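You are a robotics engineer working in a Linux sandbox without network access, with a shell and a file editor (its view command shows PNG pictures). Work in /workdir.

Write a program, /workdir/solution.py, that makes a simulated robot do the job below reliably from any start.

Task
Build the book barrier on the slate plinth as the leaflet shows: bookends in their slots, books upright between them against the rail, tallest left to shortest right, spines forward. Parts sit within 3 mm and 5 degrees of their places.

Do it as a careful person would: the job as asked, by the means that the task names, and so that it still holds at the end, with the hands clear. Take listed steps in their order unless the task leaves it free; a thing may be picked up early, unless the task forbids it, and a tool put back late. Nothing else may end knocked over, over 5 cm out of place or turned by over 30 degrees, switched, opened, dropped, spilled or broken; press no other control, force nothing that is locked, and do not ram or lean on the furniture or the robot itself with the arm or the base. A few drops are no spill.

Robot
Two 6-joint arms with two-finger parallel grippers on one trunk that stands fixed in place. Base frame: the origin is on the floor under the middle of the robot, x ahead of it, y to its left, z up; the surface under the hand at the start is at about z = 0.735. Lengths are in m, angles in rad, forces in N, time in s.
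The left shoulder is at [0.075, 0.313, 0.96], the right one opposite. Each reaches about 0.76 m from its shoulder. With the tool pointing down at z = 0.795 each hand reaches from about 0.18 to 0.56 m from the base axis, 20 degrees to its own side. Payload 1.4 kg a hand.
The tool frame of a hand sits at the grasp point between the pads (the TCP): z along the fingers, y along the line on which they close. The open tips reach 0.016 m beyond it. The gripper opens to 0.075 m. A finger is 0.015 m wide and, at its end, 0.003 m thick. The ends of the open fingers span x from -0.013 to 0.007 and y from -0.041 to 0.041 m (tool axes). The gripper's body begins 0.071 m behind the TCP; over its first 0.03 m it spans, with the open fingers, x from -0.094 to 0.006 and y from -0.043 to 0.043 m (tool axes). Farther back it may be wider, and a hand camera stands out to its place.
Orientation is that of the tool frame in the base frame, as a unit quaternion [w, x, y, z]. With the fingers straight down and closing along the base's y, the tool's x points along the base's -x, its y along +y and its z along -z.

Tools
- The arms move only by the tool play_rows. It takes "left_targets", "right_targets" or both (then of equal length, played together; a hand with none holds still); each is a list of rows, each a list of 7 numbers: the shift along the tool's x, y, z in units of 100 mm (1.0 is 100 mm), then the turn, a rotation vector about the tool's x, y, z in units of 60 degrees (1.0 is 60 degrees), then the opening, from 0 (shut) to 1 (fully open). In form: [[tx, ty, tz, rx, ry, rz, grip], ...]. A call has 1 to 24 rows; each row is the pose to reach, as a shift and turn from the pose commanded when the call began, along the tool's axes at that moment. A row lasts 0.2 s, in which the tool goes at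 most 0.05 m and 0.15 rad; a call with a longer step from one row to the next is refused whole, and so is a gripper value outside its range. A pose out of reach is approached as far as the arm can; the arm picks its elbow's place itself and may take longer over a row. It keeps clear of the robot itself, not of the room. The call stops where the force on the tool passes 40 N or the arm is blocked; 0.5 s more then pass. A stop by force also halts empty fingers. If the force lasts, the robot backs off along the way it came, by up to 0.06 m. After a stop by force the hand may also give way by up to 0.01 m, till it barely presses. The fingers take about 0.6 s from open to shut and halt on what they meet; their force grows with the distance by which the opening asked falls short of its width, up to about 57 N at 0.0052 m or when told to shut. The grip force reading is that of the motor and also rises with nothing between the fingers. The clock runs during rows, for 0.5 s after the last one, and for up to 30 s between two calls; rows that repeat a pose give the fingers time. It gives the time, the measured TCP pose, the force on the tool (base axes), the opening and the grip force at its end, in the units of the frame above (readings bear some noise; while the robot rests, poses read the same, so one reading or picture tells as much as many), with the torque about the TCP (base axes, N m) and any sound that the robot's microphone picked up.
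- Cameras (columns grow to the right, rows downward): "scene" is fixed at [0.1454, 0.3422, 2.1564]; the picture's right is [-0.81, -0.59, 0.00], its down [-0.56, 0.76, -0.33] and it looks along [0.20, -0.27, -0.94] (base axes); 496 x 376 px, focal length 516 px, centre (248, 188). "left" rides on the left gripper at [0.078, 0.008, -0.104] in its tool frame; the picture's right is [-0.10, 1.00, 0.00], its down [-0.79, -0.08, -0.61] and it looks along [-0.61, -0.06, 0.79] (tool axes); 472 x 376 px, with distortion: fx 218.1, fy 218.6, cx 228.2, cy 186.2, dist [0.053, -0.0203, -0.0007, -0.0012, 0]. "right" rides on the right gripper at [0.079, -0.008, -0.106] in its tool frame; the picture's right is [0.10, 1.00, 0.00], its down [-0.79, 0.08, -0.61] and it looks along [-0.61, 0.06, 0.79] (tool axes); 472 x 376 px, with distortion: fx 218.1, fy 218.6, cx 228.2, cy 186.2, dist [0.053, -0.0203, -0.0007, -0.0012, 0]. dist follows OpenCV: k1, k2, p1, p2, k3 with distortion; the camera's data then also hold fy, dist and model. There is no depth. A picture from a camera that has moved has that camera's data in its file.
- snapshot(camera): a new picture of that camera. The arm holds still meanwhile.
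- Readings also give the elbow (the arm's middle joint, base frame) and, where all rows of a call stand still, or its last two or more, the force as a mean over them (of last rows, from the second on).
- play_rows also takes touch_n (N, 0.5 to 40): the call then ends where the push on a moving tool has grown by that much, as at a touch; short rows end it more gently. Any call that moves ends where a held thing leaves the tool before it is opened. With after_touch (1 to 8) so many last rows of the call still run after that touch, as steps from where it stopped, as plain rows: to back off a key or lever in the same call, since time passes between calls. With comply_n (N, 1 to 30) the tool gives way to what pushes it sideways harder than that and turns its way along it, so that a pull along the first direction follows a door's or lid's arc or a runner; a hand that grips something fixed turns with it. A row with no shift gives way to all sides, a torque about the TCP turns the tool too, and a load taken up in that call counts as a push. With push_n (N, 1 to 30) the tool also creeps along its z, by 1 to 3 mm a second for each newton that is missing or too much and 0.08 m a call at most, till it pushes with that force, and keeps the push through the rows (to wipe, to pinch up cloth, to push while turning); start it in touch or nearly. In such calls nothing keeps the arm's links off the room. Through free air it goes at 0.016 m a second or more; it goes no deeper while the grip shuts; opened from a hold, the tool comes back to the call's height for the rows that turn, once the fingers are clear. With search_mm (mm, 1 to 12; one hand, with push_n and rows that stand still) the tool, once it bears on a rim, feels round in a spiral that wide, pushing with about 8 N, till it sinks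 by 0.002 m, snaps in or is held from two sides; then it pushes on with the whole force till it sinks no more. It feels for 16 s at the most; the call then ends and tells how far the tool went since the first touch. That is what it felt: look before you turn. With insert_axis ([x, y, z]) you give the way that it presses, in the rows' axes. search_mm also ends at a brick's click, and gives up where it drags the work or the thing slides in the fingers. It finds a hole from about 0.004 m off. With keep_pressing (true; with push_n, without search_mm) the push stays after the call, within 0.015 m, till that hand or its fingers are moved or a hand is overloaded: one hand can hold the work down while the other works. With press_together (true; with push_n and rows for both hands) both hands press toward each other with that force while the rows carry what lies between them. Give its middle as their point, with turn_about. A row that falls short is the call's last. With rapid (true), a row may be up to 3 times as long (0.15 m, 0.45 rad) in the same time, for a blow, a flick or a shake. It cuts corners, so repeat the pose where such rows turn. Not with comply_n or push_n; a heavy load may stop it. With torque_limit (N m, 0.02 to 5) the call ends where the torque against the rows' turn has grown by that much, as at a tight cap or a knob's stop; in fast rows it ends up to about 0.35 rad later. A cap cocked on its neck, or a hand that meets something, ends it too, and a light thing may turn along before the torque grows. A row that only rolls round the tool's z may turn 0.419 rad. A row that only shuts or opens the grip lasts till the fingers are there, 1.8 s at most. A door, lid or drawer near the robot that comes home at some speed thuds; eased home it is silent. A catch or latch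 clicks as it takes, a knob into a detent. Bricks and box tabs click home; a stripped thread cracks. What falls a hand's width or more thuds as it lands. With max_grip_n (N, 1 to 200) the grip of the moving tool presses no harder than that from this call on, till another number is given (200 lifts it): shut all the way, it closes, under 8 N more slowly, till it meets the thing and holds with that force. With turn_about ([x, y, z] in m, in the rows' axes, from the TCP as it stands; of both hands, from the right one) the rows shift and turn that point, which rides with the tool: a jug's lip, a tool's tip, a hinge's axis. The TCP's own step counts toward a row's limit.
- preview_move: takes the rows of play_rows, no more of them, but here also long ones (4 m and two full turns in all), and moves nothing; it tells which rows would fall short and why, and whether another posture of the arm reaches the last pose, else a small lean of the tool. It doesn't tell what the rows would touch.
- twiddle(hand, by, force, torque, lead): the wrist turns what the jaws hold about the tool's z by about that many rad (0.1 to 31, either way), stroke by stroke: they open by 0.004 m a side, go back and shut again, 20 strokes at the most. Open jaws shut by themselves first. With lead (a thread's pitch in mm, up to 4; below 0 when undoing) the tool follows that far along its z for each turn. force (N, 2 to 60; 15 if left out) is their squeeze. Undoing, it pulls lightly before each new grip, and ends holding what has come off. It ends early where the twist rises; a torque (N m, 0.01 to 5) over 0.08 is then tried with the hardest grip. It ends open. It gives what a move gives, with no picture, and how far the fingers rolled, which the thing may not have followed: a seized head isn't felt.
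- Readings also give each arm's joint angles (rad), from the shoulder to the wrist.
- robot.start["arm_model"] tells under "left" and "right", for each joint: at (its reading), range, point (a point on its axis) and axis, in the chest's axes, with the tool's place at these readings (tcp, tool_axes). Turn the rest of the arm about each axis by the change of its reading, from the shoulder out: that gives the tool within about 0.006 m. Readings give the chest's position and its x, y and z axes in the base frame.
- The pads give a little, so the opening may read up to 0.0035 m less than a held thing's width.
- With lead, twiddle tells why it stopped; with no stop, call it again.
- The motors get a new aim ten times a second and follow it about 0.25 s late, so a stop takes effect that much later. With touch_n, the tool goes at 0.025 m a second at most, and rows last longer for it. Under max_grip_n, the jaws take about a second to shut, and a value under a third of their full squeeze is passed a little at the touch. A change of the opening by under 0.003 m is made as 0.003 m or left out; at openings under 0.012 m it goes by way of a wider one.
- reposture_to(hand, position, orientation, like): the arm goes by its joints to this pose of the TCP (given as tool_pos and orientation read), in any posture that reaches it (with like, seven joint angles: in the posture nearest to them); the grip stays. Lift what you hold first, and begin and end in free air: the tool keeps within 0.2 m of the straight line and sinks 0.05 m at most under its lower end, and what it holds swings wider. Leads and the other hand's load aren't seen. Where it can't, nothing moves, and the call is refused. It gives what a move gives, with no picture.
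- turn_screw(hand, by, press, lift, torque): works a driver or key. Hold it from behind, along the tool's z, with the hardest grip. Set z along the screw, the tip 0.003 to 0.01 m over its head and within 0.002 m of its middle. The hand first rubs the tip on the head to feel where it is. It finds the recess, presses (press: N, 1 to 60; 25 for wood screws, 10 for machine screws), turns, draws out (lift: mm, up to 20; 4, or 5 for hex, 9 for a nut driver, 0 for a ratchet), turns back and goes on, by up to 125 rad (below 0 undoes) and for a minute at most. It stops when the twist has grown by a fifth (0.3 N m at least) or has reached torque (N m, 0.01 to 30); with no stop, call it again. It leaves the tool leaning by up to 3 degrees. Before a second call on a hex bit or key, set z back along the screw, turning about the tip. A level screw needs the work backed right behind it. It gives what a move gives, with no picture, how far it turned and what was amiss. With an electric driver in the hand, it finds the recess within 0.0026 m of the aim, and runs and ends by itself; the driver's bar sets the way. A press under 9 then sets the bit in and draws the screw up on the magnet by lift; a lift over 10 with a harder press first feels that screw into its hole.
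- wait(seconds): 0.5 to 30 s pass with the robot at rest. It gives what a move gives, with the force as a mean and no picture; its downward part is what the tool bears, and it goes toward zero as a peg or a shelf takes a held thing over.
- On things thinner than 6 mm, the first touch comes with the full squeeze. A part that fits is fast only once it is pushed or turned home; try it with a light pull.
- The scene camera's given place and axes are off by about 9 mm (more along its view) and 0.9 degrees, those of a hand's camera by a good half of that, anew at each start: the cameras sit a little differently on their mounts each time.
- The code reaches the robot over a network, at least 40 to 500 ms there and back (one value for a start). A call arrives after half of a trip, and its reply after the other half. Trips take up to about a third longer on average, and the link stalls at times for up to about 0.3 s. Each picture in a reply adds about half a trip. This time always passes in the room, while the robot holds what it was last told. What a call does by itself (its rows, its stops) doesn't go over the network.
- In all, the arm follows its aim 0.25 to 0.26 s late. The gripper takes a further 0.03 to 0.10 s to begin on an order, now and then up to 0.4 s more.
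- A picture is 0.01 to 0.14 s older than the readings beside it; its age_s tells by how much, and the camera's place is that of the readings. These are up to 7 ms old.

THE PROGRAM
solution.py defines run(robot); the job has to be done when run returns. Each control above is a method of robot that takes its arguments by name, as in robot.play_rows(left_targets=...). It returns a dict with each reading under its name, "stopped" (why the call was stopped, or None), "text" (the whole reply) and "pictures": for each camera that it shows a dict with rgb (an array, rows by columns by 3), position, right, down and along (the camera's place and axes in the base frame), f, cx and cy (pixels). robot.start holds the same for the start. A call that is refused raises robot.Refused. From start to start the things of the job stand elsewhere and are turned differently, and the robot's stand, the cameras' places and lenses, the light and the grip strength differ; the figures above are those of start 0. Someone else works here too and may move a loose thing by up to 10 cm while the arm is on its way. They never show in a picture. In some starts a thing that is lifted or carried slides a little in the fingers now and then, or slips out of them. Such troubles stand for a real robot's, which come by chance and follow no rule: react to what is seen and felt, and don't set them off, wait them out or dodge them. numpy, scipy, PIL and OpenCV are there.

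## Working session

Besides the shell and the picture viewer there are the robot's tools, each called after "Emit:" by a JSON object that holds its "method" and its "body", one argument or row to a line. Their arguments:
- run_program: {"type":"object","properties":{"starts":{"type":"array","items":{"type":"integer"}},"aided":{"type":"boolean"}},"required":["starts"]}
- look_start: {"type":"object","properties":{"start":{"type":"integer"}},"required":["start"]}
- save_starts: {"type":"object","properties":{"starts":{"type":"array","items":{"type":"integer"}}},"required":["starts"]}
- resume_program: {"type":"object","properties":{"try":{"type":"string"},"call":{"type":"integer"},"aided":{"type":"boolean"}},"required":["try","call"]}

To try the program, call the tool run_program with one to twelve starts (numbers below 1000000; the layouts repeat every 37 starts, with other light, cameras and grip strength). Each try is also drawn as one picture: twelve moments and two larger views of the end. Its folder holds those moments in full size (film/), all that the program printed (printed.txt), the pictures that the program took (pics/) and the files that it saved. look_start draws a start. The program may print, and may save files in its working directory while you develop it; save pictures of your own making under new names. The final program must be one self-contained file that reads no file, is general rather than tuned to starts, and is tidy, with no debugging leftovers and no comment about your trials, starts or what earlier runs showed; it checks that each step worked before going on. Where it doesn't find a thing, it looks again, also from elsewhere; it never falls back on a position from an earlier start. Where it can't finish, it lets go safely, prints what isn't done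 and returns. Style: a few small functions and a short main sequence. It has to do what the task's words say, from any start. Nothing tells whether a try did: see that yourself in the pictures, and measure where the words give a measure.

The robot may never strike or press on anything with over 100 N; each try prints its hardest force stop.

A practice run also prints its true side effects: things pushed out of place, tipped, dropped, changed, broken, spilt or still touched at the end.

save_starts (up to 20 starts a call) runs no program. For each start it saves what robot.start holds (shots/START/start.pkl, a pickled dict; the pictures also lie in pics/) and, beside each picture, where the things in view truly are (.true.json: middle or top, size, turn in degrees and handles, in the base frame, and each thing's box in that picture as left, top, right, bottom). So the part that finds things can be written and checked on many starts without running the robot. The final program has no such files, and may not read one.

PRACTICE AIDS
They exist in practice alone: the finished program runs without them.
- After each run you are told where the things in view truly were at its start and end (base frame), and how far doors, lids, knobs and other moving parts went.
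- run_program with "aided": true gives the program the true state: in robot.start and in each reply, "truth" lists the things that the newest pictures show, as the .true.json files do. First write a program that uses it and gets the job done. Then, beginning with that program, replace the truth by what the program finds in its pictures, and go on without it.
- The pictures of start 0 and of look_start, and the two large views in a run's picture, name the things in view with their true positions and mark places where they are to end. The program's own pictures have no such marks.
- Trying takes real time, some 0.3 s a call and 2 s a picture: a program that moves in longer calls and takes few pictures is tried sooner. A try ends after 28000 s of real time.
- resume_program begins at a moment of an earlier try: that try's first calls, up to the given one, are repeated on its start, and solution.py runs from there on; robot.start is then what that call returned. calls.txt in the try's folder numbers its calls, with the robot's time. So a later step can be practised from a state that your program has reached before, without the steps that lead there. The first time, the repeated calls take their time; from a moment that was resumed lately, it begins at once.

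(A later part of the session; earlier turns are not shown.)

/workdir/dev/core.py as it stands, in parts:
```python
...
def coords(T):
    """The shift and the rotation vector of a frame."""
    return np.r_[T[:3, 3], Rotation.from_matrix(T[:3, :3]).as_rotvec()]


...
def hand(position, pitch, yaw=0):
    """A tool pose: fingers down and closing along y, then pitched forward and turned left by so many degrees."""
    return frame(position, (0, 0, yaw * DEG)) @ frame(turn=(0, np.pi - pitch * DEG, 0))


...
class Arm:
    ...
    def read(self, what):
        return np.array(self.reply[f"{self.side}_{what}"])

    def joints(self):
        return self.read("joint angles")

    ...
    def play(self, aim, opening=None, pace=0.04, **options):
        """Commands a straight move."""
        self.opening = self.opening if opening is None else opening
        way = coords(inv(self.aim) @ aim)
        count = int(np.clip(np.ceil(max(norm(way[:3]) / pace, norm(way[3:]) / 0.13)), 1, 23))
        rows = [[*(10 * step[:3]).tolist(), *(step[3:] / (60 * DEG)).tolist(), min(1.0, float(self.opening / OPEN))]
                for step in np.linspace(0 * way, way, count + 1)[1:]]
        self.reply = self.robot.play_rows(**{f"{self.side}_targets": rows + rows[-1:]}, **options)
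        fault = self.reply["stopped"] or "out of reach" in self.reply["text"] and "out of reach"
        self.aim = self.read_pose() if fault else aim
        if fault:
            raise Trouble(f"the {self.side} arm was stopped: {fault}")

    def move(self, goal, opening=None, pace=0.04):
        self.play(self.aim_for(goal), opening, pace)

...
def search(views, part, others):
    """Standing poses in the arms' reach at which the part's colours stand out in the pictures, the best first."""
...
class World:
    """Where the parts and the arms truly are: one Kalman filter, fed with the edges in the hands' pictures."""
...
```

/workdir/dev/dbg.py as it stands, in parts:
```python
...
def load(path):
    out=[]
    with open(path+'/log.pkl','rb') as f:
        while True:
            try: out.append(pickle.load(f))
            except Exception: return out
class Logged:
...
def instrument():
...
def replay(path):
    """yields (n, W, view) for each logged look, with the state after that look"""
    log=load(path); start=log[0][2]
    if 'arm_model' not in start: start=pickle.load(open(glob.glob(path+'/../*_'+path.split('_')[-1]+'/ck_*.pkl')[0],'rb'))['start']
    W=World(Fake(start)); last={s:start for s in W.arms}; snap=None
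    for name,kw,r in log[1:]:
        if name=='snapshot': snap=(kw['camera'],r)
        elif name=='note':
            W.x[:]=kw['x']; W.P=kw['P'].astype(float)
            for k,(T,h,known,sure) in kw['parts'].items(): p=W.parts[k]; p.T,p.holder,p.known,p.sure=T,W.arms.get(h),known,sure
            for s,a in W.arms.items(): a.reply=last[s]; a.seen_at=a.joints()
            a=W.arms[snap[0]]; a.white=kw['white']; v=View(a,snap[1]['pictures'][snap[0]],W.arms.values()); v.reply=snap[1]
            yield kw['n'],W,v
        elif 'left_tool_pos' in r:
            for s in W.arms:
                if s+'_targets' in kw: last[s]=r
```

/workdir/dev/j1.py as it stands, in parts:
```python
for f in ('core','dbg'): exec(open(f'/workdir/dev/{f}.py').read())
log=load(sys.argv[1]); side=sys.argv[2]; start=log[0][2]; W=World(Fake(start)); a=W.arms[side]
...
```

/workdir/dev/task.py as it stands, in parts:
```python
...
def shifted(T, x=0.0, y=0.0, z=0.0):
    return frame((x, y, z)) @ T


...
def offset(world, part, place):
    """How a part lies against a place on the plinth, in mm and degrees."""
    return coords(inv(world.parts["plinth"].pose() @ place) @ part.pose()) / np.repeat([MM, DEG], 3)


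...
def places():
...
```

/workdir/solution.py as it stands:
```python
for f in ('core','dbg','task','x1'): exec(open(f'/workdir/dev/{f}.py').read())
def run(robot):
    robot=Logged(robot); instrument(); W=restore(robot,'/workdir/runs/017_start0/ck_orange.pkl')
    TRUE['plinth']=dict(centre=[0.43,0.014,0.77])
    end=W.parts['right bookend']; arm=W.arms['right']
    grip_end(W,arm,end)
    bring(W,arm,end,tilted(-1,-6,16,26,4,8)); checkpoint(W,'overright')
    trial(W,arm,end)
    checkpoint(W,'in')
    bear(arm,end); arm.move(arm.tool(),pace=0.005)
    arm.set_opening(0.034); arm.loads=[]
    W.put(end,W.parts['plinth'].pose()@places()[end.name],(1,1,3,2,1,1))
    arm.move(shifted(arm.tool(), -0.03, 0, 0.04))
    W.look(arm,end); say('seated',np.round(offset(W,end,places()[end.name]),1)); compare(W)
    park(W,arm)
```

View /workdir/runs/018_start0/film.png

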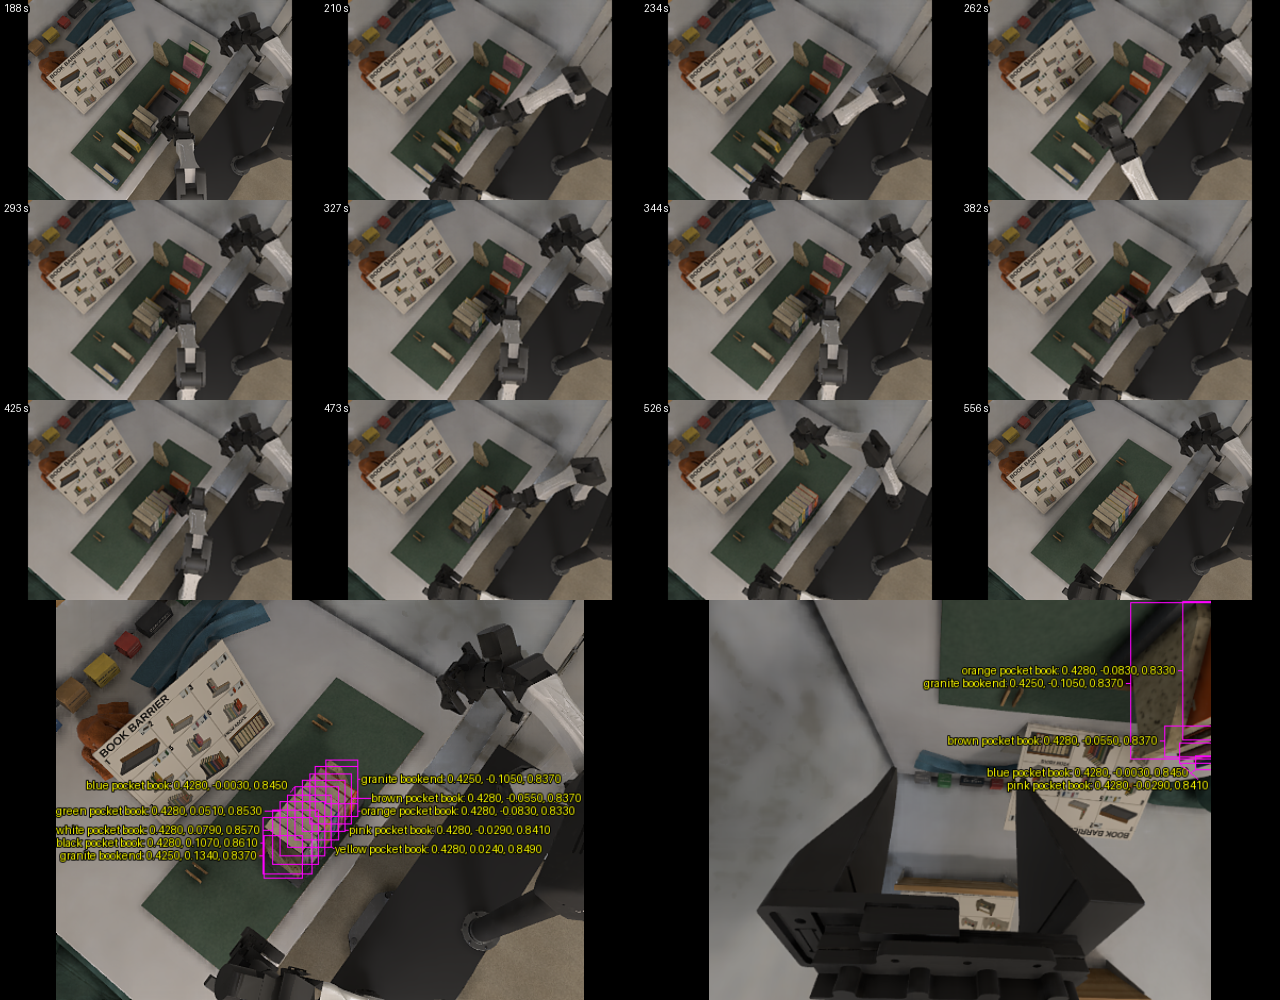

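```bash
cd /workdir; cat > dev/a1.py <<'EOF'
for f in ('core','dbg','task'): exec(open(f'/workdir/dev/{f}.py').read())
P=places()
for n,W,v in replay('/workdir/runs/017_start0'):
    if n%3: continue
    print(n,v.arm.side[0],' | '.join(f"{k[:3]} {o[0]:4.1f} {o[1]:4.1f} {o[5]:4.1f}" for k in BOOKS for o in [offset(W,W.parts[k],P[k])] if abs(o[1])<5 and abs(o[0])<5))
EOF
python dev/a1.py; cat dev/mm.py
```

```text
import numpy as np, cv2, sys
out=sys.argv[1]; ncol=int(sys.argv[2]); sc=float(sys.argv[3]); rot=int(sys.argv[4])
ims=[]
for f in sys.argv[5:]:
    im=cv2.imread(f)
    if rot: im=im[::-1,::-1].copy()
    im=cv2.resize(im,None,fx=sc,fy=sc,interpolation=cv2.INTER_CUBIC if sc>=1 else cv2.INTER_AREA)
    if ims and im.shape!=ims[0].shape: im=cv2.resize(im,ims[0].shape[1::-1])
    cv2.putText(im,f.split('/')[-1][:-4],(5,15),0,0.5,(0,255,255),1)
    ims.append(im)
while len(ims)%ncol: ims.append(np.zeros_like(ims[0]))
cv2.imwrite(out,np.vstack([np.hstack(ims[i:i+ncol]) for i in range(0,len(ims),ncol)]))Traceback (most recent call last):
  File "/workdir/dev/a1.py", line 3, in <module>
    for n,W,v in replay('/workdir/runs/017_start0'):
                 ~~~~~~^^^^^^^^^^^^^^^^^^^^^^^^^^^^
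  File "<string>", line 120, in replay
  File "<string>", line 474, in __init__
  File "<string>", line 184, in __init__
KeyError: 'left'
```

```bash
cd /workdir; sed -i "s/if 'arm_model' not in start: start=/if 'left' not in start.get('pictures',{}) or 'right' not in start['pictures']: start=/" dev/dbg.py; sed -i "s#glob.glob(path+'/../\*_'+path.split('_')\[-1\]+'/ck_\*.pkl')\[0\]#sorted(glob.glob(path+'/ck_*.pkl'))[0]#" dev/dbg.py; python dev/a1.py
```

```text
159 r bla  0.5 -1.2  0.3 | whi  0.7  0.1  0.3
165 r bla  0.6 -1.2  0.2 | whi  0.5  0.4  0.7
177 r bla  0.6 -1.4 -0.4 | whi  0.5  0.3  0.0
192 r bla  0.5 -1.7 -0.7 | whi  0.5  0.2 -0.1 | gre -0.7 -0.1 -0.6
207 l bla  0.3 -2.1 -0.2 | whi  0.4  0.2 -0.4 | gre  0.2 -0.9 -0.1
213 l bla  0.2 -1.5  0.2 | whi  0.3  0.0 -0.3 | gre  0.1 -0.7  0.3
219 l bla  0.5 -1.3  0.0 | whi  0.6  0.0 -0.3 | gre  0.2 -0.6  0.1
228 l bla  0.5 -1.3 -0.1 | whi  0.7  0.0 -0.4 | gre  0.2 -0.4 -0.0
234 l bla  0.6 -1.3 -0.2 | whi  0.9 -0.0 -0.5 | gre  0.2 -0.4  0.0
240 l bla  0.6 -1.5 -0.4 | whi  0.9 -0.1 -0.7 | gre  0.1 -0.1  0.4 | yel  1.3 -0.2 -0.7
243 l bla  0.6 -1.4 -0.3 | whi  0.9 -0.1 -0.7 | gre  0.1 -0.2  0.4 | yel  1.3 -0.3 -0.7
252 l bla  0.6 -1.4 -0.3 | whi  1.0 -0.1 -0.7 | gre  0.1 -0.2  0.4 | yel  1.3 -0.3 -0.7
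258 l bla  0.5 -1.2 -0.3 | whi  0.6 -0.0 -0.6 | gre  0.2  0.0  0.5 | yel  0.9  0.3 -0.3
270 l bla  0.7 -1.2 -0.4 | whi  0.8 -0.0 -0.9 | gre  0.2  0.1  0.5 | yel  1.0  0.4 -0.3
279 l bla  0.7 -1.2 -0.5 | whi  0.9 -0.1 -1.1 | gre  0.2  0.2  0.5 | yel  1.0  0.2 -0.6
285 l bla  0.8 -1.4 -0.6 | whi  0.9 -0.4 -1.4 | gre  0.2  0.3  0.6 | yel  1.0  0.3 -0.6 | blu  2.5 -0.4 -0.0
300 r bla  0.8 -1.4 -0.7 | whi  0.9 -0.4 -1.5 | gre  0.2  0.3  0.6 | yel  1.1  0.3 -0.7 | blu  0.2  1.0  0.7
306 r bla  0.9 -1.2 -0.8 | whi  0.6 -0.5 -2.1 | gre  0.1  0.2  0.4 | yel  0.6  0.5 -1.1 | blu -0.0  0.2 -0.3
318 r bla  0.8 -1.3 -0.9 | whi  0.7 -0.7 -2.3 | gre  0.0  0.5  0.6 | yel  0.7  0.2 -1.3 | blu  0.1  0.2 -0.3
327 r bla  0.7 -1.5 -1.0 | whi  0.6 -0.9 -2.4 | gre -0.0  0.7  1.0 | yel  0.8 -0.1 -1.5 | blu  0.3  0.2 -0.2 | pin -1.6 -0.1  0.7
336 l bla  0.9 -1.0 -0.8 | whi  0.4 -1.1 -2.2 | gre  0.0  0.8  1.2 | yel  0.6 -0.3 -1.6 | blu  0.5  0.2 -0.2 | pin  0.8  1.1  2.4
342 l bla  0.9 -1.0 -0.6 | whi  0.4 -1.1 -2.1 | gre -0.0  0.7  1.2 | yel  0.6 -0.3 -1.6 | blu  0.4  0.2 -0.2 | pin  0.8  1.1  2.4
348 l bla  0.7 -1.1 -0.6 | whi  0.3 -1.0 -2.0 | gre  0.1  0.4  0.7 | yel  0.5 -0.1 -1.5 | blu  0.5 -0.0 -0.4 | pin  0.9 -1.1  0.1
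354 l bla  0.6 -1.1 -0.6 | whi  0.3 -1.0 -2.4 | gre  0.1  0.6  0.8 | yel  0.6 -0.1 -1.6 | blu  0.6  0.1 -0.6 | pin  0.8 -1.0  0.0
375 l bla  0.6 -1.1 -0.6 | whi  0.5 -1.3 -2.8 | gre  0.1  1.0  1.1 | yel  0.7 -0.4 -1.9 | blu  0.4 -0.0 -0.5 | pin  0.9 -0.5 -0.4
381 l bla  0.6 -1.2 -0.6 | whi  0.5 -1.5 -3.0 | gre  0.1  1.2  1.4 | yel  0.8 -0.7 -2.1 | blu  0.5 -0.1 -0.6 | pin  1.0 -0.3 -0.6 | bro -0.1  0.7 -1.1
384 r bla  0.5 -1.2 -0.6 | whi  0.5 -1.4 -2.9 | gre  0.3  1.0  1.3 | yel  0.6 -0.6 -2.1 | blu  0.5 -0.1 -0.5 | pin  0.7 -0.2 -0.6 | bro -0.3  1.4 -0.4
393 r bla  0.5 -1.1 -0.6 | whi  0.5 -1.4 -2.9 | gre  0.2  1.0  1.2 | yel  0.5 -0.7 -2.2 | blu  0.6 -0.1 -0.2 | pin  0.5 -0.1 -0.7 | bro -0.7  1.7 -0.5
399 r bla  0.5 -1.0 -0.5 | whi  0.5 -1.3 -3.0 | gre  0.5  1.0  1.2 | yel  0.5 -0.8 -2.4 | blu  0.6  0.1 -0.8 | pin  0.3 -0.3 -0.5 | bro -0.8  1.6 -0.4
411 r bla  0.5 -0.9 -0.5 | whi  0.2 -1.4 -3.0 | gre  0.5  1.3  1.1 | yel  0.4 -0.9 -2.6 | blu  0.6 -0.2 -1.3 | pin  0.4 -0.3 -0.6 | bro -0.5  1.8 -0.5
423 r bla  0.5 -0.9 -0.6 | whi  0.2 -1.4 -3.0 | gre  0.4  1.5  1.2 | yel  0.4 -0.8 -2.7 | blu  0.6 -0.4 -1.8 | pin  0.5 -0.3 -0.7 | bro -0.2  1.9 -0.6
429 r bla  0.5 -0.9 -0.7 | whi  0.2 -1.3 -2.9 | gre  0.4  1.5  1.2 | yel  0.4 -0.8 -2.7 | blu  0.6 -0.5 -1.9 | pin  0.5 -0.3 -0.8 | bro -0.2  2.0 -0.5
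435 r bla  0.5 -0.9 -0.7 | whi  0.1 -1.2 -2.9 | gre  0.4  1.5  1.3 | yel  0.3 -0.9 -2.7 | blu  0.6 -0.8 -2.3 | pin  0.5 -0.4 -0.9 | bro -0.0  2.0 -0.4 | ora  2.7 -0.6 -0.5
```

```bash
cd /workdir/runs/017_start0; ls v3[5-9]*.jpg v4*.jpg | tr '\n' ' '; python ../../dev/mm.py /workdir/view/a.jpg 2 0.85 0 v363.jpg v379.jpg v381.jpg v437.jpg
```

```text
v350.jpg v354.jpg v358.jpg v362.jpg v367.jpg v373.jpg v375.jpg v377.jpg v379.jpg v381.jpg v384.jpg v386.jpg v389.jpg v391.jpg v393.jpg v395.jpg v397.jpg v399.jpg v403.jpg v407.jpg v411.jpg v415.jpg v419.jpg v423.jpg v429.jpg v431.jpg v433.jpg v435.jpg v437.jpg [ WARN:0@0.010] global loadsave.cpp:275 findDecoder imread_('v363.jpg'): can't open/read file: check file path/integrity
Traceback (most recent call last):
  File "/workdir/runs/017_start0/../../dev/mm.py", line 7, in <module>
    im=cv2.resize(im,None,fx=sc,fy=sc,interpolation=cv2.INTER_CUBIC if sc>=1 else cv2.INTER_AREA)
cv2.error: OpenCV(4.12.0) /io/opencv/modules/imgproc/src/resize.cpp:4208: error: (-215:Assertion failed) !ssize.empty() in function 'resize'
```

```bash
cd /workdir/runs/017_start0; python ../../dev/mm.py /workdir/view/a.jpg 2 0.85 0 v354.jpg v362.jpg v379.jpg v437.jpg
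```

```text
(no output)
```

View /workdir/view/a.jpg

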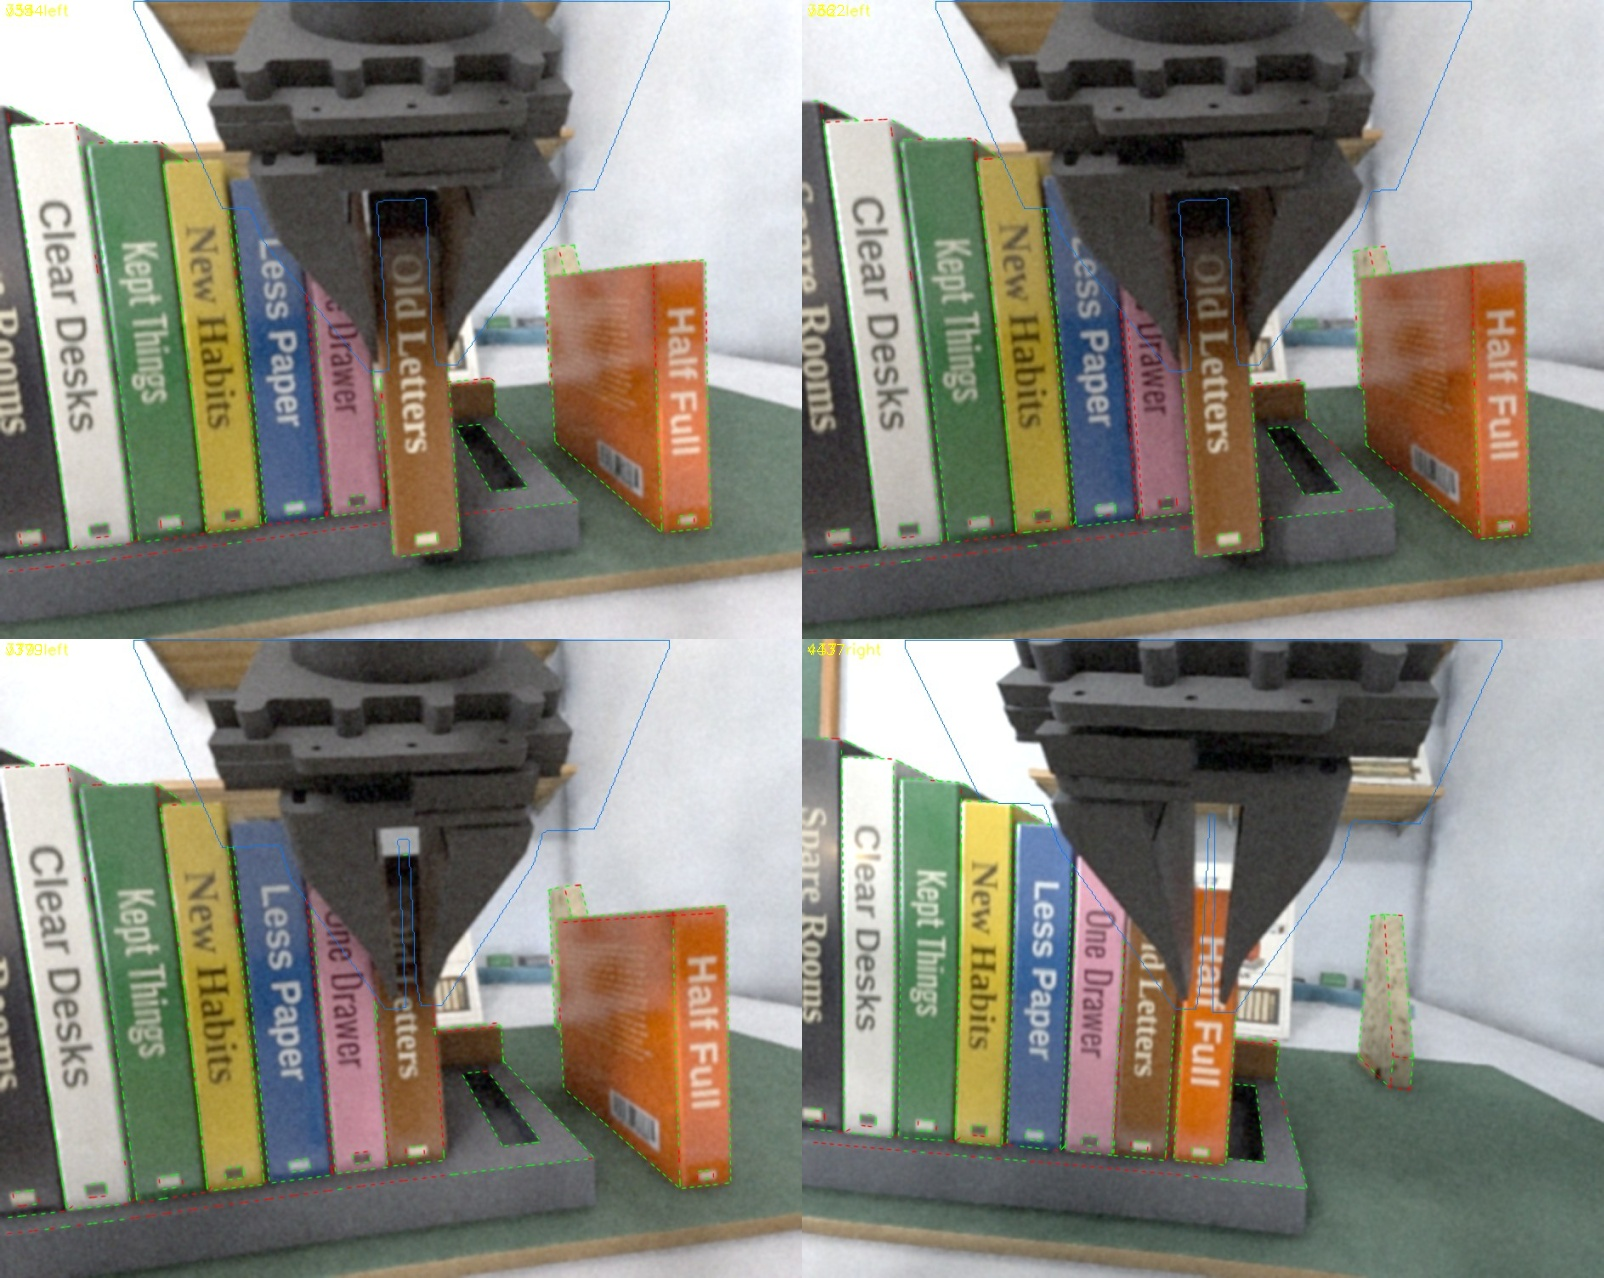

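```bash
cd /workdir; tail -32 runs/014_start22/notes.txt | cut -c1-260; cat runs/014_start22/solution.py; ls runs/014_start22 runs/014_start22/film
```

```text
#84 r at [ 445.6 -189.8  869.5] err [-0.8  0.4  0.3] [-0.1 -0.  -0.1] F [-0.1  0.1  0.3] g 0.0497
#85 r at [ 445.7 -190.2  869.4]  F [-0.6  0.3  0.5] g 0.0297
#86 r at [ 447.4 -188.5  871. ] err [1.8 1.7 1.6] [ 0.2 -0.4 -0. ] F [-0.1 -0.6 -3.1] g 0.0297
#87 r at [ 445.9 -188.8  869.7] err [-1.6 -0.3 -1.3] [-0.   0.4 -0. ] F [ 0.  -0.5  0.9] g 0.0297
*** d=22 p=48 stand call 88 tilt 0 hand pitch change 0.0 centre rel [ 33.8  -0.8 -32.3] 0.0297 56.2
#89 r at [ 447.7 -187.3  898.7] err [ 1.9  1.5 -1. ] [ 0.  -0.1 -0.1] F [ 0.3  0.9 -3.6] g 0.0297
#90 r at [ 448.  -187.9  901.1] err [2.1 0.9 1.5] [ 0.4 -0.4  0.1] F [ 0.2  1.  -3.9] g 0.0297
#91 r at [ 445.4 -187.9  899.3] err [-0.5  0.9 -0.3] [ 0.1 -0.1  0.2] F [-0.4 -0.6 -2.7] g 0.0297
*** d=22 p=48 lifted call 92 tilt 0 hand pitch change 0.1 centre rel [ 34.4  -0.7 -32.6] 0.0297 55.9
#93 r at [ 448.  -186.4  959. ] err [ 2.1  2.4 -0.7] [ 0.3 -0.3  0.1] F [ 0.  -0.9 -3.8] g 0.0297
#94 r at [ 446.8 -187.5  901.1] err [0.9 1.3 1.4] [ 0.3 -0.2  0.1] F [-0.5  0.3 -3.7] g 0.0297
*** d=22 p=48 later call 96 tilt 0 hand pitch change -0.1 centre rel [ 34.5  -0.3 -31.9] 0.0297 55.9
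#97 r at [ 448.1 -186.6  872.9] err [2.2 2.2 3.3] [ 0.4 -0.5  0.3] F [-0.8 -0.1 -3.2] g 0.0297
#98 r at [ 444.1 -187.4  867.9] err [-1.8  1.4 -1.7] [0.1 0.7 0.2] F [-0.6 -0.1  1.3] g 0.0297
#99 r at [ 444.7 -187.8  868.8] err [-1.2  1.  -0.9] [0.1 0.5 0.2] F [-0.5  0.3 -0.6] g 0.0297
*** d=22 p=48 pressed call 100 tilt 0 hand pitch change 0.3 centre rel [ 34.   -0.7 -32.5] 0.0297 55.6
#101 r at [ 447.4 -186.6  870.8]  F [0.5 0.8 0. ] g 0.0497
#102 r at [ 395.4 -191.   873.5] err [ 1.1 -1.  -0.8] [-0.3  0.3  0.1] F [1.1 0.5 1.6] g 0.0497
#103 look right placed=True plih:127/0.87/0.42 blak:159/0.54/0.24 gren:130/0.57/0.64 pink:122/0.63/0.60 orae:110/0.54/0.40 rigd:23/0.50/0.68
#104 r at [ 433.  -186.6  865.2] err [-0.6  1.   0.9] [-0.  -0.1  0.1] F [-1.1 -0.3 -0.2] g 0.0497
#105 r at [ 433.3 -186.7  865.4]  F [-1.   0.3  0.8] g 0.0297
#106 r at [ 434.6 -186.1  867. ] err [1.2 0.6 1.6] [-0.1 -0.4 -0.1] F [ 0.6  0.  -3.5] g 0.0297
#107 r at [ 433.5 -186.1  865.8] err [-1.1 -0.  -1.2] [-0.   0.4 -0. ] F [-1.3 -0.3 -1.1] g 0.0297
*** d=9 p=40 stand call 108 tilt 1 hand pitch change 0.0 centre rel [ 46.2  -1.6 -28.3] 0.0297 56.0
#109 r at [ 444.1 -182.8  907.1] err [10.6  3.3 11.3] [ 0.7 -2.7 -0.2] F [ 0.2  0.7 -1.8] g 0.0299
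#110 r at [ 443.8 -182.8  906.7] err [10.3  3.3 10.9] [ 0.7 -2.6 -0.2] F [-0.2  0.8  1.6] g 0.0299
#111 r at [ 443.1 -183.   906.4] err [ 9.6  3.1 10.6] [ 0.8 -2.7 -0.2] F [1.  0.7 2.5] g 0.0299
#112 r at [ 442.8 -183.7  905.8] err [ 9.3  2.4 10. ] [ 0.8 -2.7 -0.1] F [2.1 1.2 4.1] g 0.0299
#113 r at [ 442.3 -182.7  905.4] err [8.8 3.4 9.6] [ 0.8 -2.7 -0.1] F [1.6 1.3 5.8] g 0.0297
#114 r at [ 442.2 -183.4  905.1] err [8.7 2.7 9.3] [ 0.9 -2.6 -0.1] F [1.8 0.2 4.9] g 0.0297
*** d=9 p=40 lifted call 115 tilt 0 hand pitch change -3.0 centre rel [ 12.2  -1.3 -70.4] 0.0297 56.2
#116 r at [ 448.7 -180.6  974.1] err [15.3  5.5 18.4] [ 1.3 -4.9 -0.3] F [0.9 1.  1.9] g 0.0 stopped in row 4 (right hand): the held thing left the tool; the commanded pose is now the measured one
for f in ('core','dbg','task'): exec(open(f'/workdir/dev/{f}.py').read())
def run(robot):
    robot=Logged(robot); instrument(); W=restore(robot,'/workdir/runs/013_start22/ck_survey.pkl'); L,R=W.arms.values(); PL=W.parts['plinth']
    a=R; b=W.parts['black']
    travel(W,a,b.pose()@hand((-0.086,0,b.size[2]+0.035),30),OPEN,10*MM); W.look(a)
    for d,pitch in ((3,48),(9,48),(15,48),(22,48),(9,40),(15,40),(15,30)):
        up=63/np.cos(pitch*DEG)-d*np.tan(pitch*DEG)-9
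        def at(depth,lift=0): return b.pose()@hand((depth*MM-0.056,0,b.size[2]-up*MM+lift),pitch)
        a.go(at(-30,0.01),4*MM,0.05); W.doubt(b,(4,2,0,0,0,2)); W.look(a); a.go(at(d),1.5*MM,pace=0.01); T0=b.pose()
        hold(W,a,b); a.load=None; a.move(a.tool()); G=a.tool()
        def rep(tag):
            W.loosen(a,0.1*DEG); v=W.snapshot(a); W.fuse(v,[p for p in W.known() if p.sure and p is not b]); t=truth_poses(robot.last)['black']
            c=np.array(t['centre'])-(0.48,0.064,BOARD_Z); c=carry(inv(a.tool())@PL.pose(),c); c=G[:3,:3]@c
            say(f'*** d={d} p={pitch} {tag} call {robot.n} tilt {t["tilt"]} hand pitch change {coords(a.tool()@inv(G))[4]/DEG:.1f} centre rel',np.round(c*1000,1),a.read('grip_width'),a.read('gripper_force'))
        rep('stand')
        bear(a,b); a.go(shifted(G,z=0.03),2*MM,pace=0.02); rep('lifted')
        a.move(shifted(G,z=0.09)); a.move(shifted(G,z=0.03)); robot.wait(seconds=5); rep('later')
        a.move(shifted(G,z=0.0),pace=0.01); a.load=np.array([0,0,3.]),np.zeros(3); a.move(G,pace=0.01); a.load=None; a.move(G); rep('pressed')
        a.set_opening(0.05); W.put(b,T0,(5,2,0,0,0,2))
    a.go(at(-30,0.01),4*MM,0.05)
runs/014_start22:
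calls.txt
film
film.png
log.pkl
notes.txt
pics
printed.txt
solution.py
v024.jpg
v026.jpg
v045.jpg
v064.jpg
v083.jpg
v103.jpg

runs/014_start22/film:
00_0s.png
01_11s.png
02_29s.png
03_41s.png
04_58s.png
05_69s.png
06_86s.png
07_97s.png
08_114s.png
09_127s.png
10_152s.png
11_162s.png
```

View /workdir/runs/014_start22/film.png

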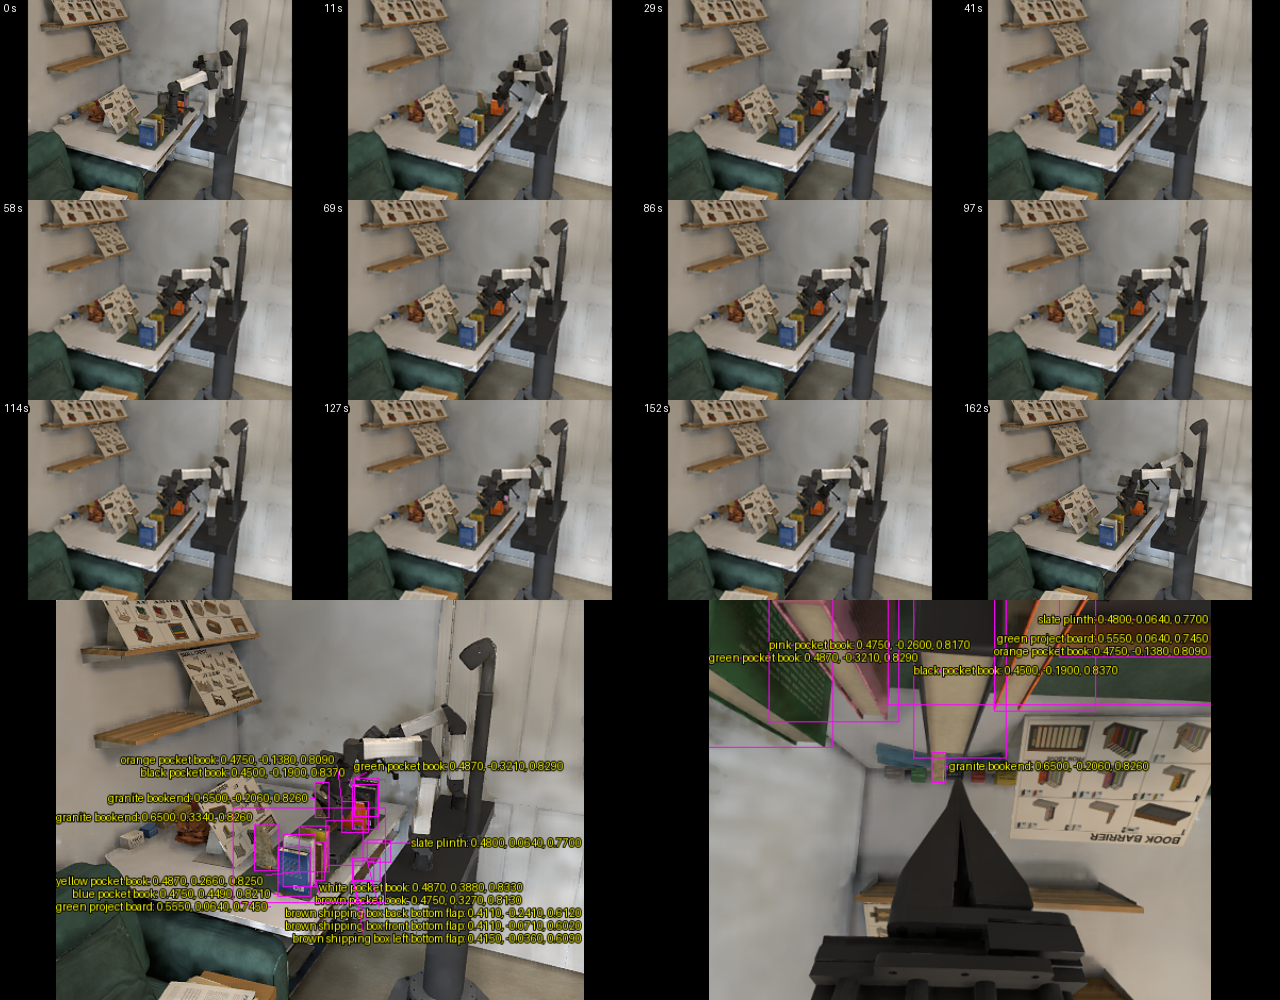

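```bash
cd /workdir; cat > solution.py <<'EOF'
for f in ('core','dbg','task'): exec(open(f'/workdir/dev/{f}.py').read())
def run(robot):
    robot=Logged(robot); W=World(robot)
    for arm in W.arms.values():
        arm.go(hand((0.36,arm.sign*0.25,1.03),48))
        for pitch in (48,56):
          for y in (-0.16,-0.1,-0.05,0,0.05,0.1,0.15,0.2,0.3,0.42):
            for z in (0.83,0.86,0.89):
                rows=[]
                for x in np.arange(0.36,0.249,-0.005):
                    w=coords(inv(arm.aim)@hand((x,arm.sign*y,z),pitch)); rows.append([*(10*w[:3]).tolist(),*(w[3:]/(60*DEG)).tolist(),1.0])
                r=robot.preview_move(**{arm.side+'_targets':rows})
                say(arm.side,pitch,y,z,'|',r['text'][:330].replace('\n',' '))
        arm.go(hand((0.30,arm.sign*0.38,1.03),40))
EOF
```

```text
(no output)
```

Emit:
{"method": "run_program", "body": {
  "starts": [0]
}}

```text
start 0: the program ran to its end; ended at 15 s after 124 calls; force stops 0; side effects: none; picture: runs/019_start0/film.png
truly, at the start (base frame, m): granite bookend middle [0.6, 0.284, 0.826], turned -90.0 degrees; granite bookend middle [0.6, -0.256, 0.826], turned -90.0 degrees; black pocket book middle [0.437, -0.249, 0.837], turned -90.0 degrees; white pocket book middle [0.437, 0.338, 0.833], turned -90.0 degrees; green pocket book middle [0.437, -0.371, 0.829], turned -90.0 degrees; yellow pocket book middle [0.437, 0.216, 0.825], turned -90.0 degrees; blue pocket book middle [0.425, 0.399, 0.821], turned -90.0 degrees; pink pocket book middle [0.425, -0.31, 0.817], turned -90.0 degrees; brown pocket book middle [0.425, 0.277, 0.813], turned -90.0 degrees; orange pocket book middle [0.425, -0.188, 0.809], turned -90.0 degrees
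truly, at the end (base frame, m): granite bookend middle [0.6, 0.284, 0.826], turned -90.0 degrees; granite bookend middle [0.6, -0.256, 0.826], turned -90.0 degrees; black pocket book middle [0.437, -0.249, 0.837], turned -90.0 degrees; white pocket book middle [0.437, 0.338, 0.833], turned -90.0 degrees; green pocket book middle [0.437, -0.371, 0.829], turned -90.0 degrees; yellow pocket book middle [0.437, 0.216, 0.825], turned -90.0 degrees; blue pocket book middle [0.425, 0.399, 0.821], turned -90.0 degrees; pink pocket book middle [0.425, -0.31, 0.817], turned -90.0 degrees; brown pocket book middle [0.425, 0.277, 0.813], turned -90.0 degrees; orange pocket book middle [0.425, -0.188, 0.809], turned -90.0 degrees
truly, parts that move: brown shipping box front bottom flap turns from 90 (shut) to 0 (open) degrees: 0 at the start, 0 to 0 on the way, 0 at the end; brown shipping box left bottom flap turns from 90 (shut) to 0 (open) degrees: 0 at the start, 0 to 0 on the way, 0 at the end
```

```bash
cd /workdir; head -8 runs/019_start0/notes.txt
```

```text
left 48 -0.16 0.83 | left hand would fall short: row 9, 10, 11, 12, 13, 14, 15, 16, 17, 18, 19, 20, 21, 22, 23 (row 9: the arm would meet the robot's body; short by 0.004 m and 0.0 rad; no clear posture reaches the last pose from here; it does with the tool turned by [0.0, 0.262, 0.0] rad about the base axes)
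left 48 -0.16 0.86 | every row is in reach
left 48 -0.16 0.89 | every row is in reach
left 48 -0.1 0.83 | left hand would fall short: row 10, 11, 12, 13, 14, 15, 16, 17, 18, 19, 20, 21, 22, 23 (row 10: the arm would meet the robot's body; short by 0.009 m and 0.0 rad; no clear posture reaches the last pose from here; it does with the tool turned by [0.0, 0.262, 0.0] rad about the base axes)
left 48 -0.1 0.86 | every row is in reach
left 48 -0.1 0.89 | every row is in reach
left 48 -0.05 0.83 | left hand would fall short: row 9, 10, 11, 12, 13, 14, 15, 16, 17, 18, 19, 20, 21, 22, 23 (row 9: the arm would meet the robot's body; short by 0.003 m and 0.0 rad; no clear posture reaches the last pose from here; it does with the tool turned by [0.0, 0.262, 0.0] rad about the base axes)
left 48 -0.05 0.86 | every row is in reach
```

```bash
cd /workdir; python - <<'EOF'
import re,collections
t=collections.defaultdict(list)
for l in open('runs/019_start0/notes.txt'):
    a,b=l.split('|',1); s,p,y,z=a.split()
    m=re.search(r'\(row (\d+): ([^;]*)',b)
    t[s,p,z].append(f"{y}:{360-5*(int(m[1])-1)}{'' if 'body' in m[2] else '*'}" if m else f'{y}:ok')
for k,v in t.items(): print(k,' '.join(v))
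EOF
```

```text
('left', '48', '0.83') -0.16:320 -0.1:315 -0.05:320 0:320 0.05:320 0.1:320 0.15:320 0.2:320 0.3:320 0.42:320
('left', '48', '0.86') -0.16:ok -0.1:ok -0.05:ok 0:ok 0.05:ok 0.1:ok 0.15:ok 0.2:255 0.3:260 0.42:ok
('left', '48', '0.89') -0.16:ok -0.1:ok -0.05:ok 0:ok 0.05:ok 0.1:ok 0.15:ok 0.2:ok 0.3:265 0.42:ok
('left', '56', '0.83') -0.16:320 -0.1:320 -0.05:320 0:320 0.05:320 0.1:320 0.15:320 0.2:320 0.3:320* 0.42:320
('left', '56', '0.86') -0.16:315 -0.1:320 -0.05:320 0:320 0.05:320 0.1:320 0.15:320 0.2:320 0.3:320 0.42:320
('left', '56', '0.89') -0.16:ok -0.1:ok -0.05:ok 0:ok 0.05:ok 0.1:ok 0.15:ok 0.2:250 0.3:260 0.42:ok
('right', '48', '0.83') -0.16:320 -0.1:320 -0.05:320 0:320 0.05:320 0.1:320 0.15:320 0.2:320 0.3:320 0.42:320
('right', '48', '0.86') -0.16:ok -0.1:ok -0.05:ok 0:ok 0.05:ok 0.1:ok 0.15:ok 0.2:255 0.3:260 0.42:ok
('right', '48', '0.89') -0.16:ok -0.1:ok -0.05:ok 0:ok 0.05:ok 0.1:ok 0.15:ok 0.2:ok 0.3:265 0.42:ok
('right', '56', '0.83') -0.16:320 -0.1:320 -0.05:320 0:320 0.05:320 0.1:320 0.15:320 0.2:320 0.3:320* 0.42:320
('right', '56', '0.86') -0.16:320 -0.1:320 -0.05:320 0:320 0.05:320 0.1:320 0.15:320 0.2:320 0.3:320 0.42:320
('right', '56', '0.89') -0.16:ok -0.1:ok -0.05:ok 0:ok 0.05:ok 0.1:ok 0.15:ok 0.2:250 0.3:260 0.42:ok
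```

```bash
cd /workdir; grep -h -i -E "reach|stopped" runs/*/notes.txt runs/*/printed.txt | grep -v "every row\|would fall short" | cut -c1-330 | head -12; python - <<'EOF'
import glob,pickle
for f in ('core','dbg'): exec(open(f'/workdir/dev/{f}.py').read())
seen=0
for p in sorted(glob.glob('runs/0*')):
    try: log=load(p)
    except Exception: continue
    for n,kw,r in log[1:]:
        if r and n=='play_rows' and ('reach' in r['text'] or r['stopped']):
            print(p,r['stopped'],[l[:420] for l in r['text'].splitlines() if not l.startswith(('time_s','left_','right_','chest','left joints','right joints','truth'))]); seen+=1
    if seen>8: break
EOF
```

```text
#116 r at [ 448.7 -180.6  974.1] err [15.3  5.5 18.4] [ 1.3 -4.9 -0.3] F [0.9 1.  1.9] g 0.0 stopped in row 4 (right hand): the held thing left the tool; the commanded pose is now the measured one
left hand out of reach, approached as far as the arm can: row 3 (row 3: joint 4 at its end (1 is at the shoulder); short by 0.023 m and 0.0 rad)
left hand out of reach, approached as far as the arm can: row 9 (row 9: joint 4 at its end (1 is at the shoulder); short by 0.004 m and 0.035 rad)
left cmd [0.31  0.274 0.85 ] err mm [  -9.6 -127.2   -2.7] dq mrad [ 628.  296. -216.   89.  416.  506.] F [0.2, -0.3, -0.3] g 0.0445  REACH
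right cmd [ 0.33 -0.05  1.02] err mm [ 23.6 -13.1  -1. ] dq mrad [-76.  58. -56.  31. -38. -52.] F [0.5, -1.3, 1.6] g 0.075  REACH
<run_path>.Trouble: the right arm was stopped: stopped in row 4 (right hand): the held thing left the tool; the commanded pose is now the measured one
runs/006_start0 None ["left hand out of reach, approached as far as the arm can: row 1 (row 1: the arm would meet the robot's body; short by 0.028 m and 0.0 rad)"]
runs/006_start0 None ['right hand out of reach, approached as far as the arm can: row 2 (row 2: the arm would meet the other arm; short by 0.024 m and 0.0 rad)']
runs/011_start0 None ["right hand out of reach, approached as far as the arm can: row 1 (row 1: the arm would meet the robot's body; short by 0.019 m and 0.052 rad)"]
runs/014_start22 stopped in row 4 (right hand): the held thing left the tool; the commanded pose is now the measured one ['stopped in row 4 (right hand): the held thing left the tool; the commanded pose is now the measured one']
```

```bash
cd /workdir; cat > solution.py <<'EOF'
for f in ('core','dbg','task'): exec(open(f'/workdir/dev/{f}.py').read())
def run(robot):
    robot=Logged(robot); instrument(); W=World(robot); arm=W.arms['left']
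    A=hand((0.33,0.55,1.03),48); arm.go(A)
    B=hand((0.34,0.55,0.84),48); arm.go(B)
    C=hand((0.29,0.55,0.84),48)
    try: arm.move(C)
    except Trouble as t: say(t)
    arm.move(A); arm.move(shifted(A,0.03)); arm.move(A)
    aim=arm.aim; q=Rotation.from_matrix(aim[:3,:3]).as_quat()
    for like in (arm.joints().tolist(),):
        r=robot.reposture_to(hand='left',position=aim[:3,3].tolist(),orientation=np.roll(q,1).tolist(),like=like); arm.reply=r
        say(r['text'])
    arm.move(shifted(A,0.03)); arm.move(A); arm.move(shifted(A,-0.03)); arm.move(A)
    arm.move(B)
    try: arm.move(C)
    except Trouble as t: say(t)
    r=robot.play_rows(left_targets=[[0,0,0,0,0,0,1]]); say(r['text'])
    r=robot.preview_move(left_targets=[[0,0,0,0,0,0,1]]); say({k:v for k,v in r.items()})
    arm.move(A)
EOF
```

```text
(no output)
```

Emit:
{"method": "run_program", "body": {
  "starts": [0],
  "aided": true
}}

```text
start 0: the program ran to its end; ended at 20 s after 17 calls; force stops 0; side effects: none; picture: runs/020_start0/film.png
truly, at the start (base frame, m): granite bookend middle [0.6, 0.284, 0.826], turned -90.0 degrees; granite bookend middle [0.6, -0.256, 0.826], turned -90.0 degrees; black pocket book middle [0.437, -0.249, 0.837], turned -90.0 degrees; white pocket book middle [0.437, 0.338, 0.833], turned -90.0 degrees; green pocket book middle [0.437, -0.371, 0.829], turned -90.0 degrees; yellow pocket book middle [0.437, 0.216, 0.825], turned -90.0 degrees; blue pocket book middle [0.425, 0.399, 0.821], turned -90.0 degrees; pink pocket book middle [0.425, -0.31, 0.817], turned -90.0 degrees; brown pocket book middle [0.425, 0.277, 0.813], turned -90.0 degrees; orange pocket book middle [0.425, -0.188, 0.809], turned -90.0 degrees
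truly, at the end (base frame, m): granite bookend middle [0.6, 0.284, 0.826], turned -90.0 degrees; granite bookend middle [0.6, -0.256, 0.826], turned -90.0 degrees; black pocket book middle [0.437, -0.249, 0.837], turned -90.0 degrees; white pocket book middle [0.437, 0.338, 0.833], turned -90.0 degrees; green pocket book middle [0.437, -0.371, 0.829], turned -90.0 degrees; yellow pocket book middle [0.437, 0.216, 0.825], turned -90.0 degrees; blue pocket book middle [0.425, 0.399, 0.821], turned -90.0 degrees; pink pocket book middle [0.425, -0.31, 0.817], turned -90.0 degrees; brown pocket book middle [0.425, 0.277, 0.813], turned -90.0 degrees; orange pocket book middle [0.425, -0.188, 0.809], turned -90.0 degrees
```

```bash
cd /workdir; cut -c1-300 runs/020_start0/notes.txt | grep -v ^right
```

```text
#1 l at [ 329.8  549.6 1029.4] err [-0.2 -0.4 -0.6] [ 0.1  0.5 -0.2] F [0.7 0.2 0.2] g 0.075
#2 l at [337.8 551.7 843.6] err [-2.2  1.7  3.6] [ 0.5 -0.3 -0.2] F [0.  0.  0.3] g 0.075
#3 l at [339.4 549.  838.4] err [-0.6 -1.  -1.6] [-0.5 -0.   0.2] F [-1.4 -1.4  0.2] g 0.075
#4 l at [288.6 550.5 838.8] err [-1.4  0.5 -1.2] [-0.2  0.4  0.3] F [ 0.7  0.7 -0.5] g 0.075
#5 l at [ 328.2  547.2 1027. ] err [-1.8 -2.8 -3. ] [-0.3 -0.1  0. ] F [-1.1  0.5 -0.4] g 0.075
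#6 l at [ 361.1  548.2 1027.7] err [ 1.1 -1.8 -2.3] [-0.4 -0.   0.1] F [-0.5  0.1 -0.5] g 0.075
#7 l at [ 332.7  550.  1029. ] err [ 2.7  0.  -1. ] [-0.1  0.1  0.2] F [ 0.1 -0.5 -1.3] g 0.075
time_s: 10.7
left_tool_pos: [0.3307, 0.5506, 1.0287]
left_orientation: [0.405, -0.003, 0.914, -0.002]
left_contact_force: [0.4, -0.3, 0.1]
left_ft_torque: [0.0, 0.0, 0.03]
left_grip_width: 0.075
left_gripper_force: 0.1
left_joint angles: [-0.956, -0.017, 0.0, 1.782, 0.81, 0.922, -0.754]
left_elbow: [0.0689, 0.3129, 1.224]
chest position: [0.0, -0.0001, 0.9601]
chest axes: [[1.0, 0.0, 0.0], [0.0, 1.0, 0.0], [0.0, 0.0, 1.0]]
#9 l at [ 359.5  547.2 1031.4] err [-0.5 -2.8  1.4] [-0.3 -0.   0.1] F [-0.5  0.4 -0.1] g 0.075
#10 l at [ 331.9  550.8 1029.4] err [ 1.9  0.8 -0.6] [-0.2  0.2  0.3] F [0.6 0.7 0.2] g 0.075
#11 l at [ 303.1  550.8 1031. ] err [3.1 0.8 1. ] [-0.1  0.2  0.3] F [-0.4 -1.1 -1.3] g 0.075
#12 l at [ 331.2  548.2 1029.9] err [ 1.2 -1.8 -0.1] [-0.3 -0.1  0.1] F [-0.4 -0.1  0.4] g 0.075
#13 l at [341.8 552.  841.3] err [1.8 2.  1.3] [ 0.2 -0.4 -0.1] F [-0.3 -0.4  1. ] g 0.075
#14 l at [292.6 549.1 836.8] err [ 2.6 -0.9 -3.2] [-0.2  0.2  0.1] F [-0.2  0.4 -1. ] g 0.075
time_s: 18.4
left_tool_pos: [0.2926, 0.5491, 0.8367]
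left_orientation: [0.405, -0.001, 0.914, -0.001]
left_contact_force: [0.1, 0.5, 0.7]
left_mean force: [0.66, 0.61, -0.26]
left_ft_torque: [0.0, -0.01, 0.01]
left_grip_width: 0.075
left_gripper_force: 0.1
left_joint angles: [-1.063, 0.18, 0.0, 2.388, 0.082, 0.867, -0.876]
left_elbow: [0.0929, 0.3591, 1.2201]
left joints allow a turn about the tool's z of: [1.047, -3.142]
chest position: [0.0, -0.0001, 0.9601]
chest axes: [[1.0, 0.0, 0.0], [0.0, 1.0, 0.0], [0.0, 0.0, 1.0]]
{'stopped': None, 'text': 'every row is in reach', 'every row is in reach': '', 'truth': [{'name': 'granite bookend', 'centre': [0.6, 0.284, 0.826], 'size': [0.018, 0.09, 0.165], 'yaw': -90.0, 'tilt': 0, 'foot_top_z': [0.744, 0.909]}, {'name': 'granite bookend', 'centre': [0.6, -0.256, 0.826], 'size
#17 l at [ 328.7  548.3 1027.8] err [-1.3 -1.7 -2.2] [-0.2 -0.2 -0.1] F [ 0.1  0.  -0.3] g 0.075
```

```bash
cd /workdir; sed -i 's/,0\.55,/,0.08,/g' solution.py
```

```text
(no output)
```

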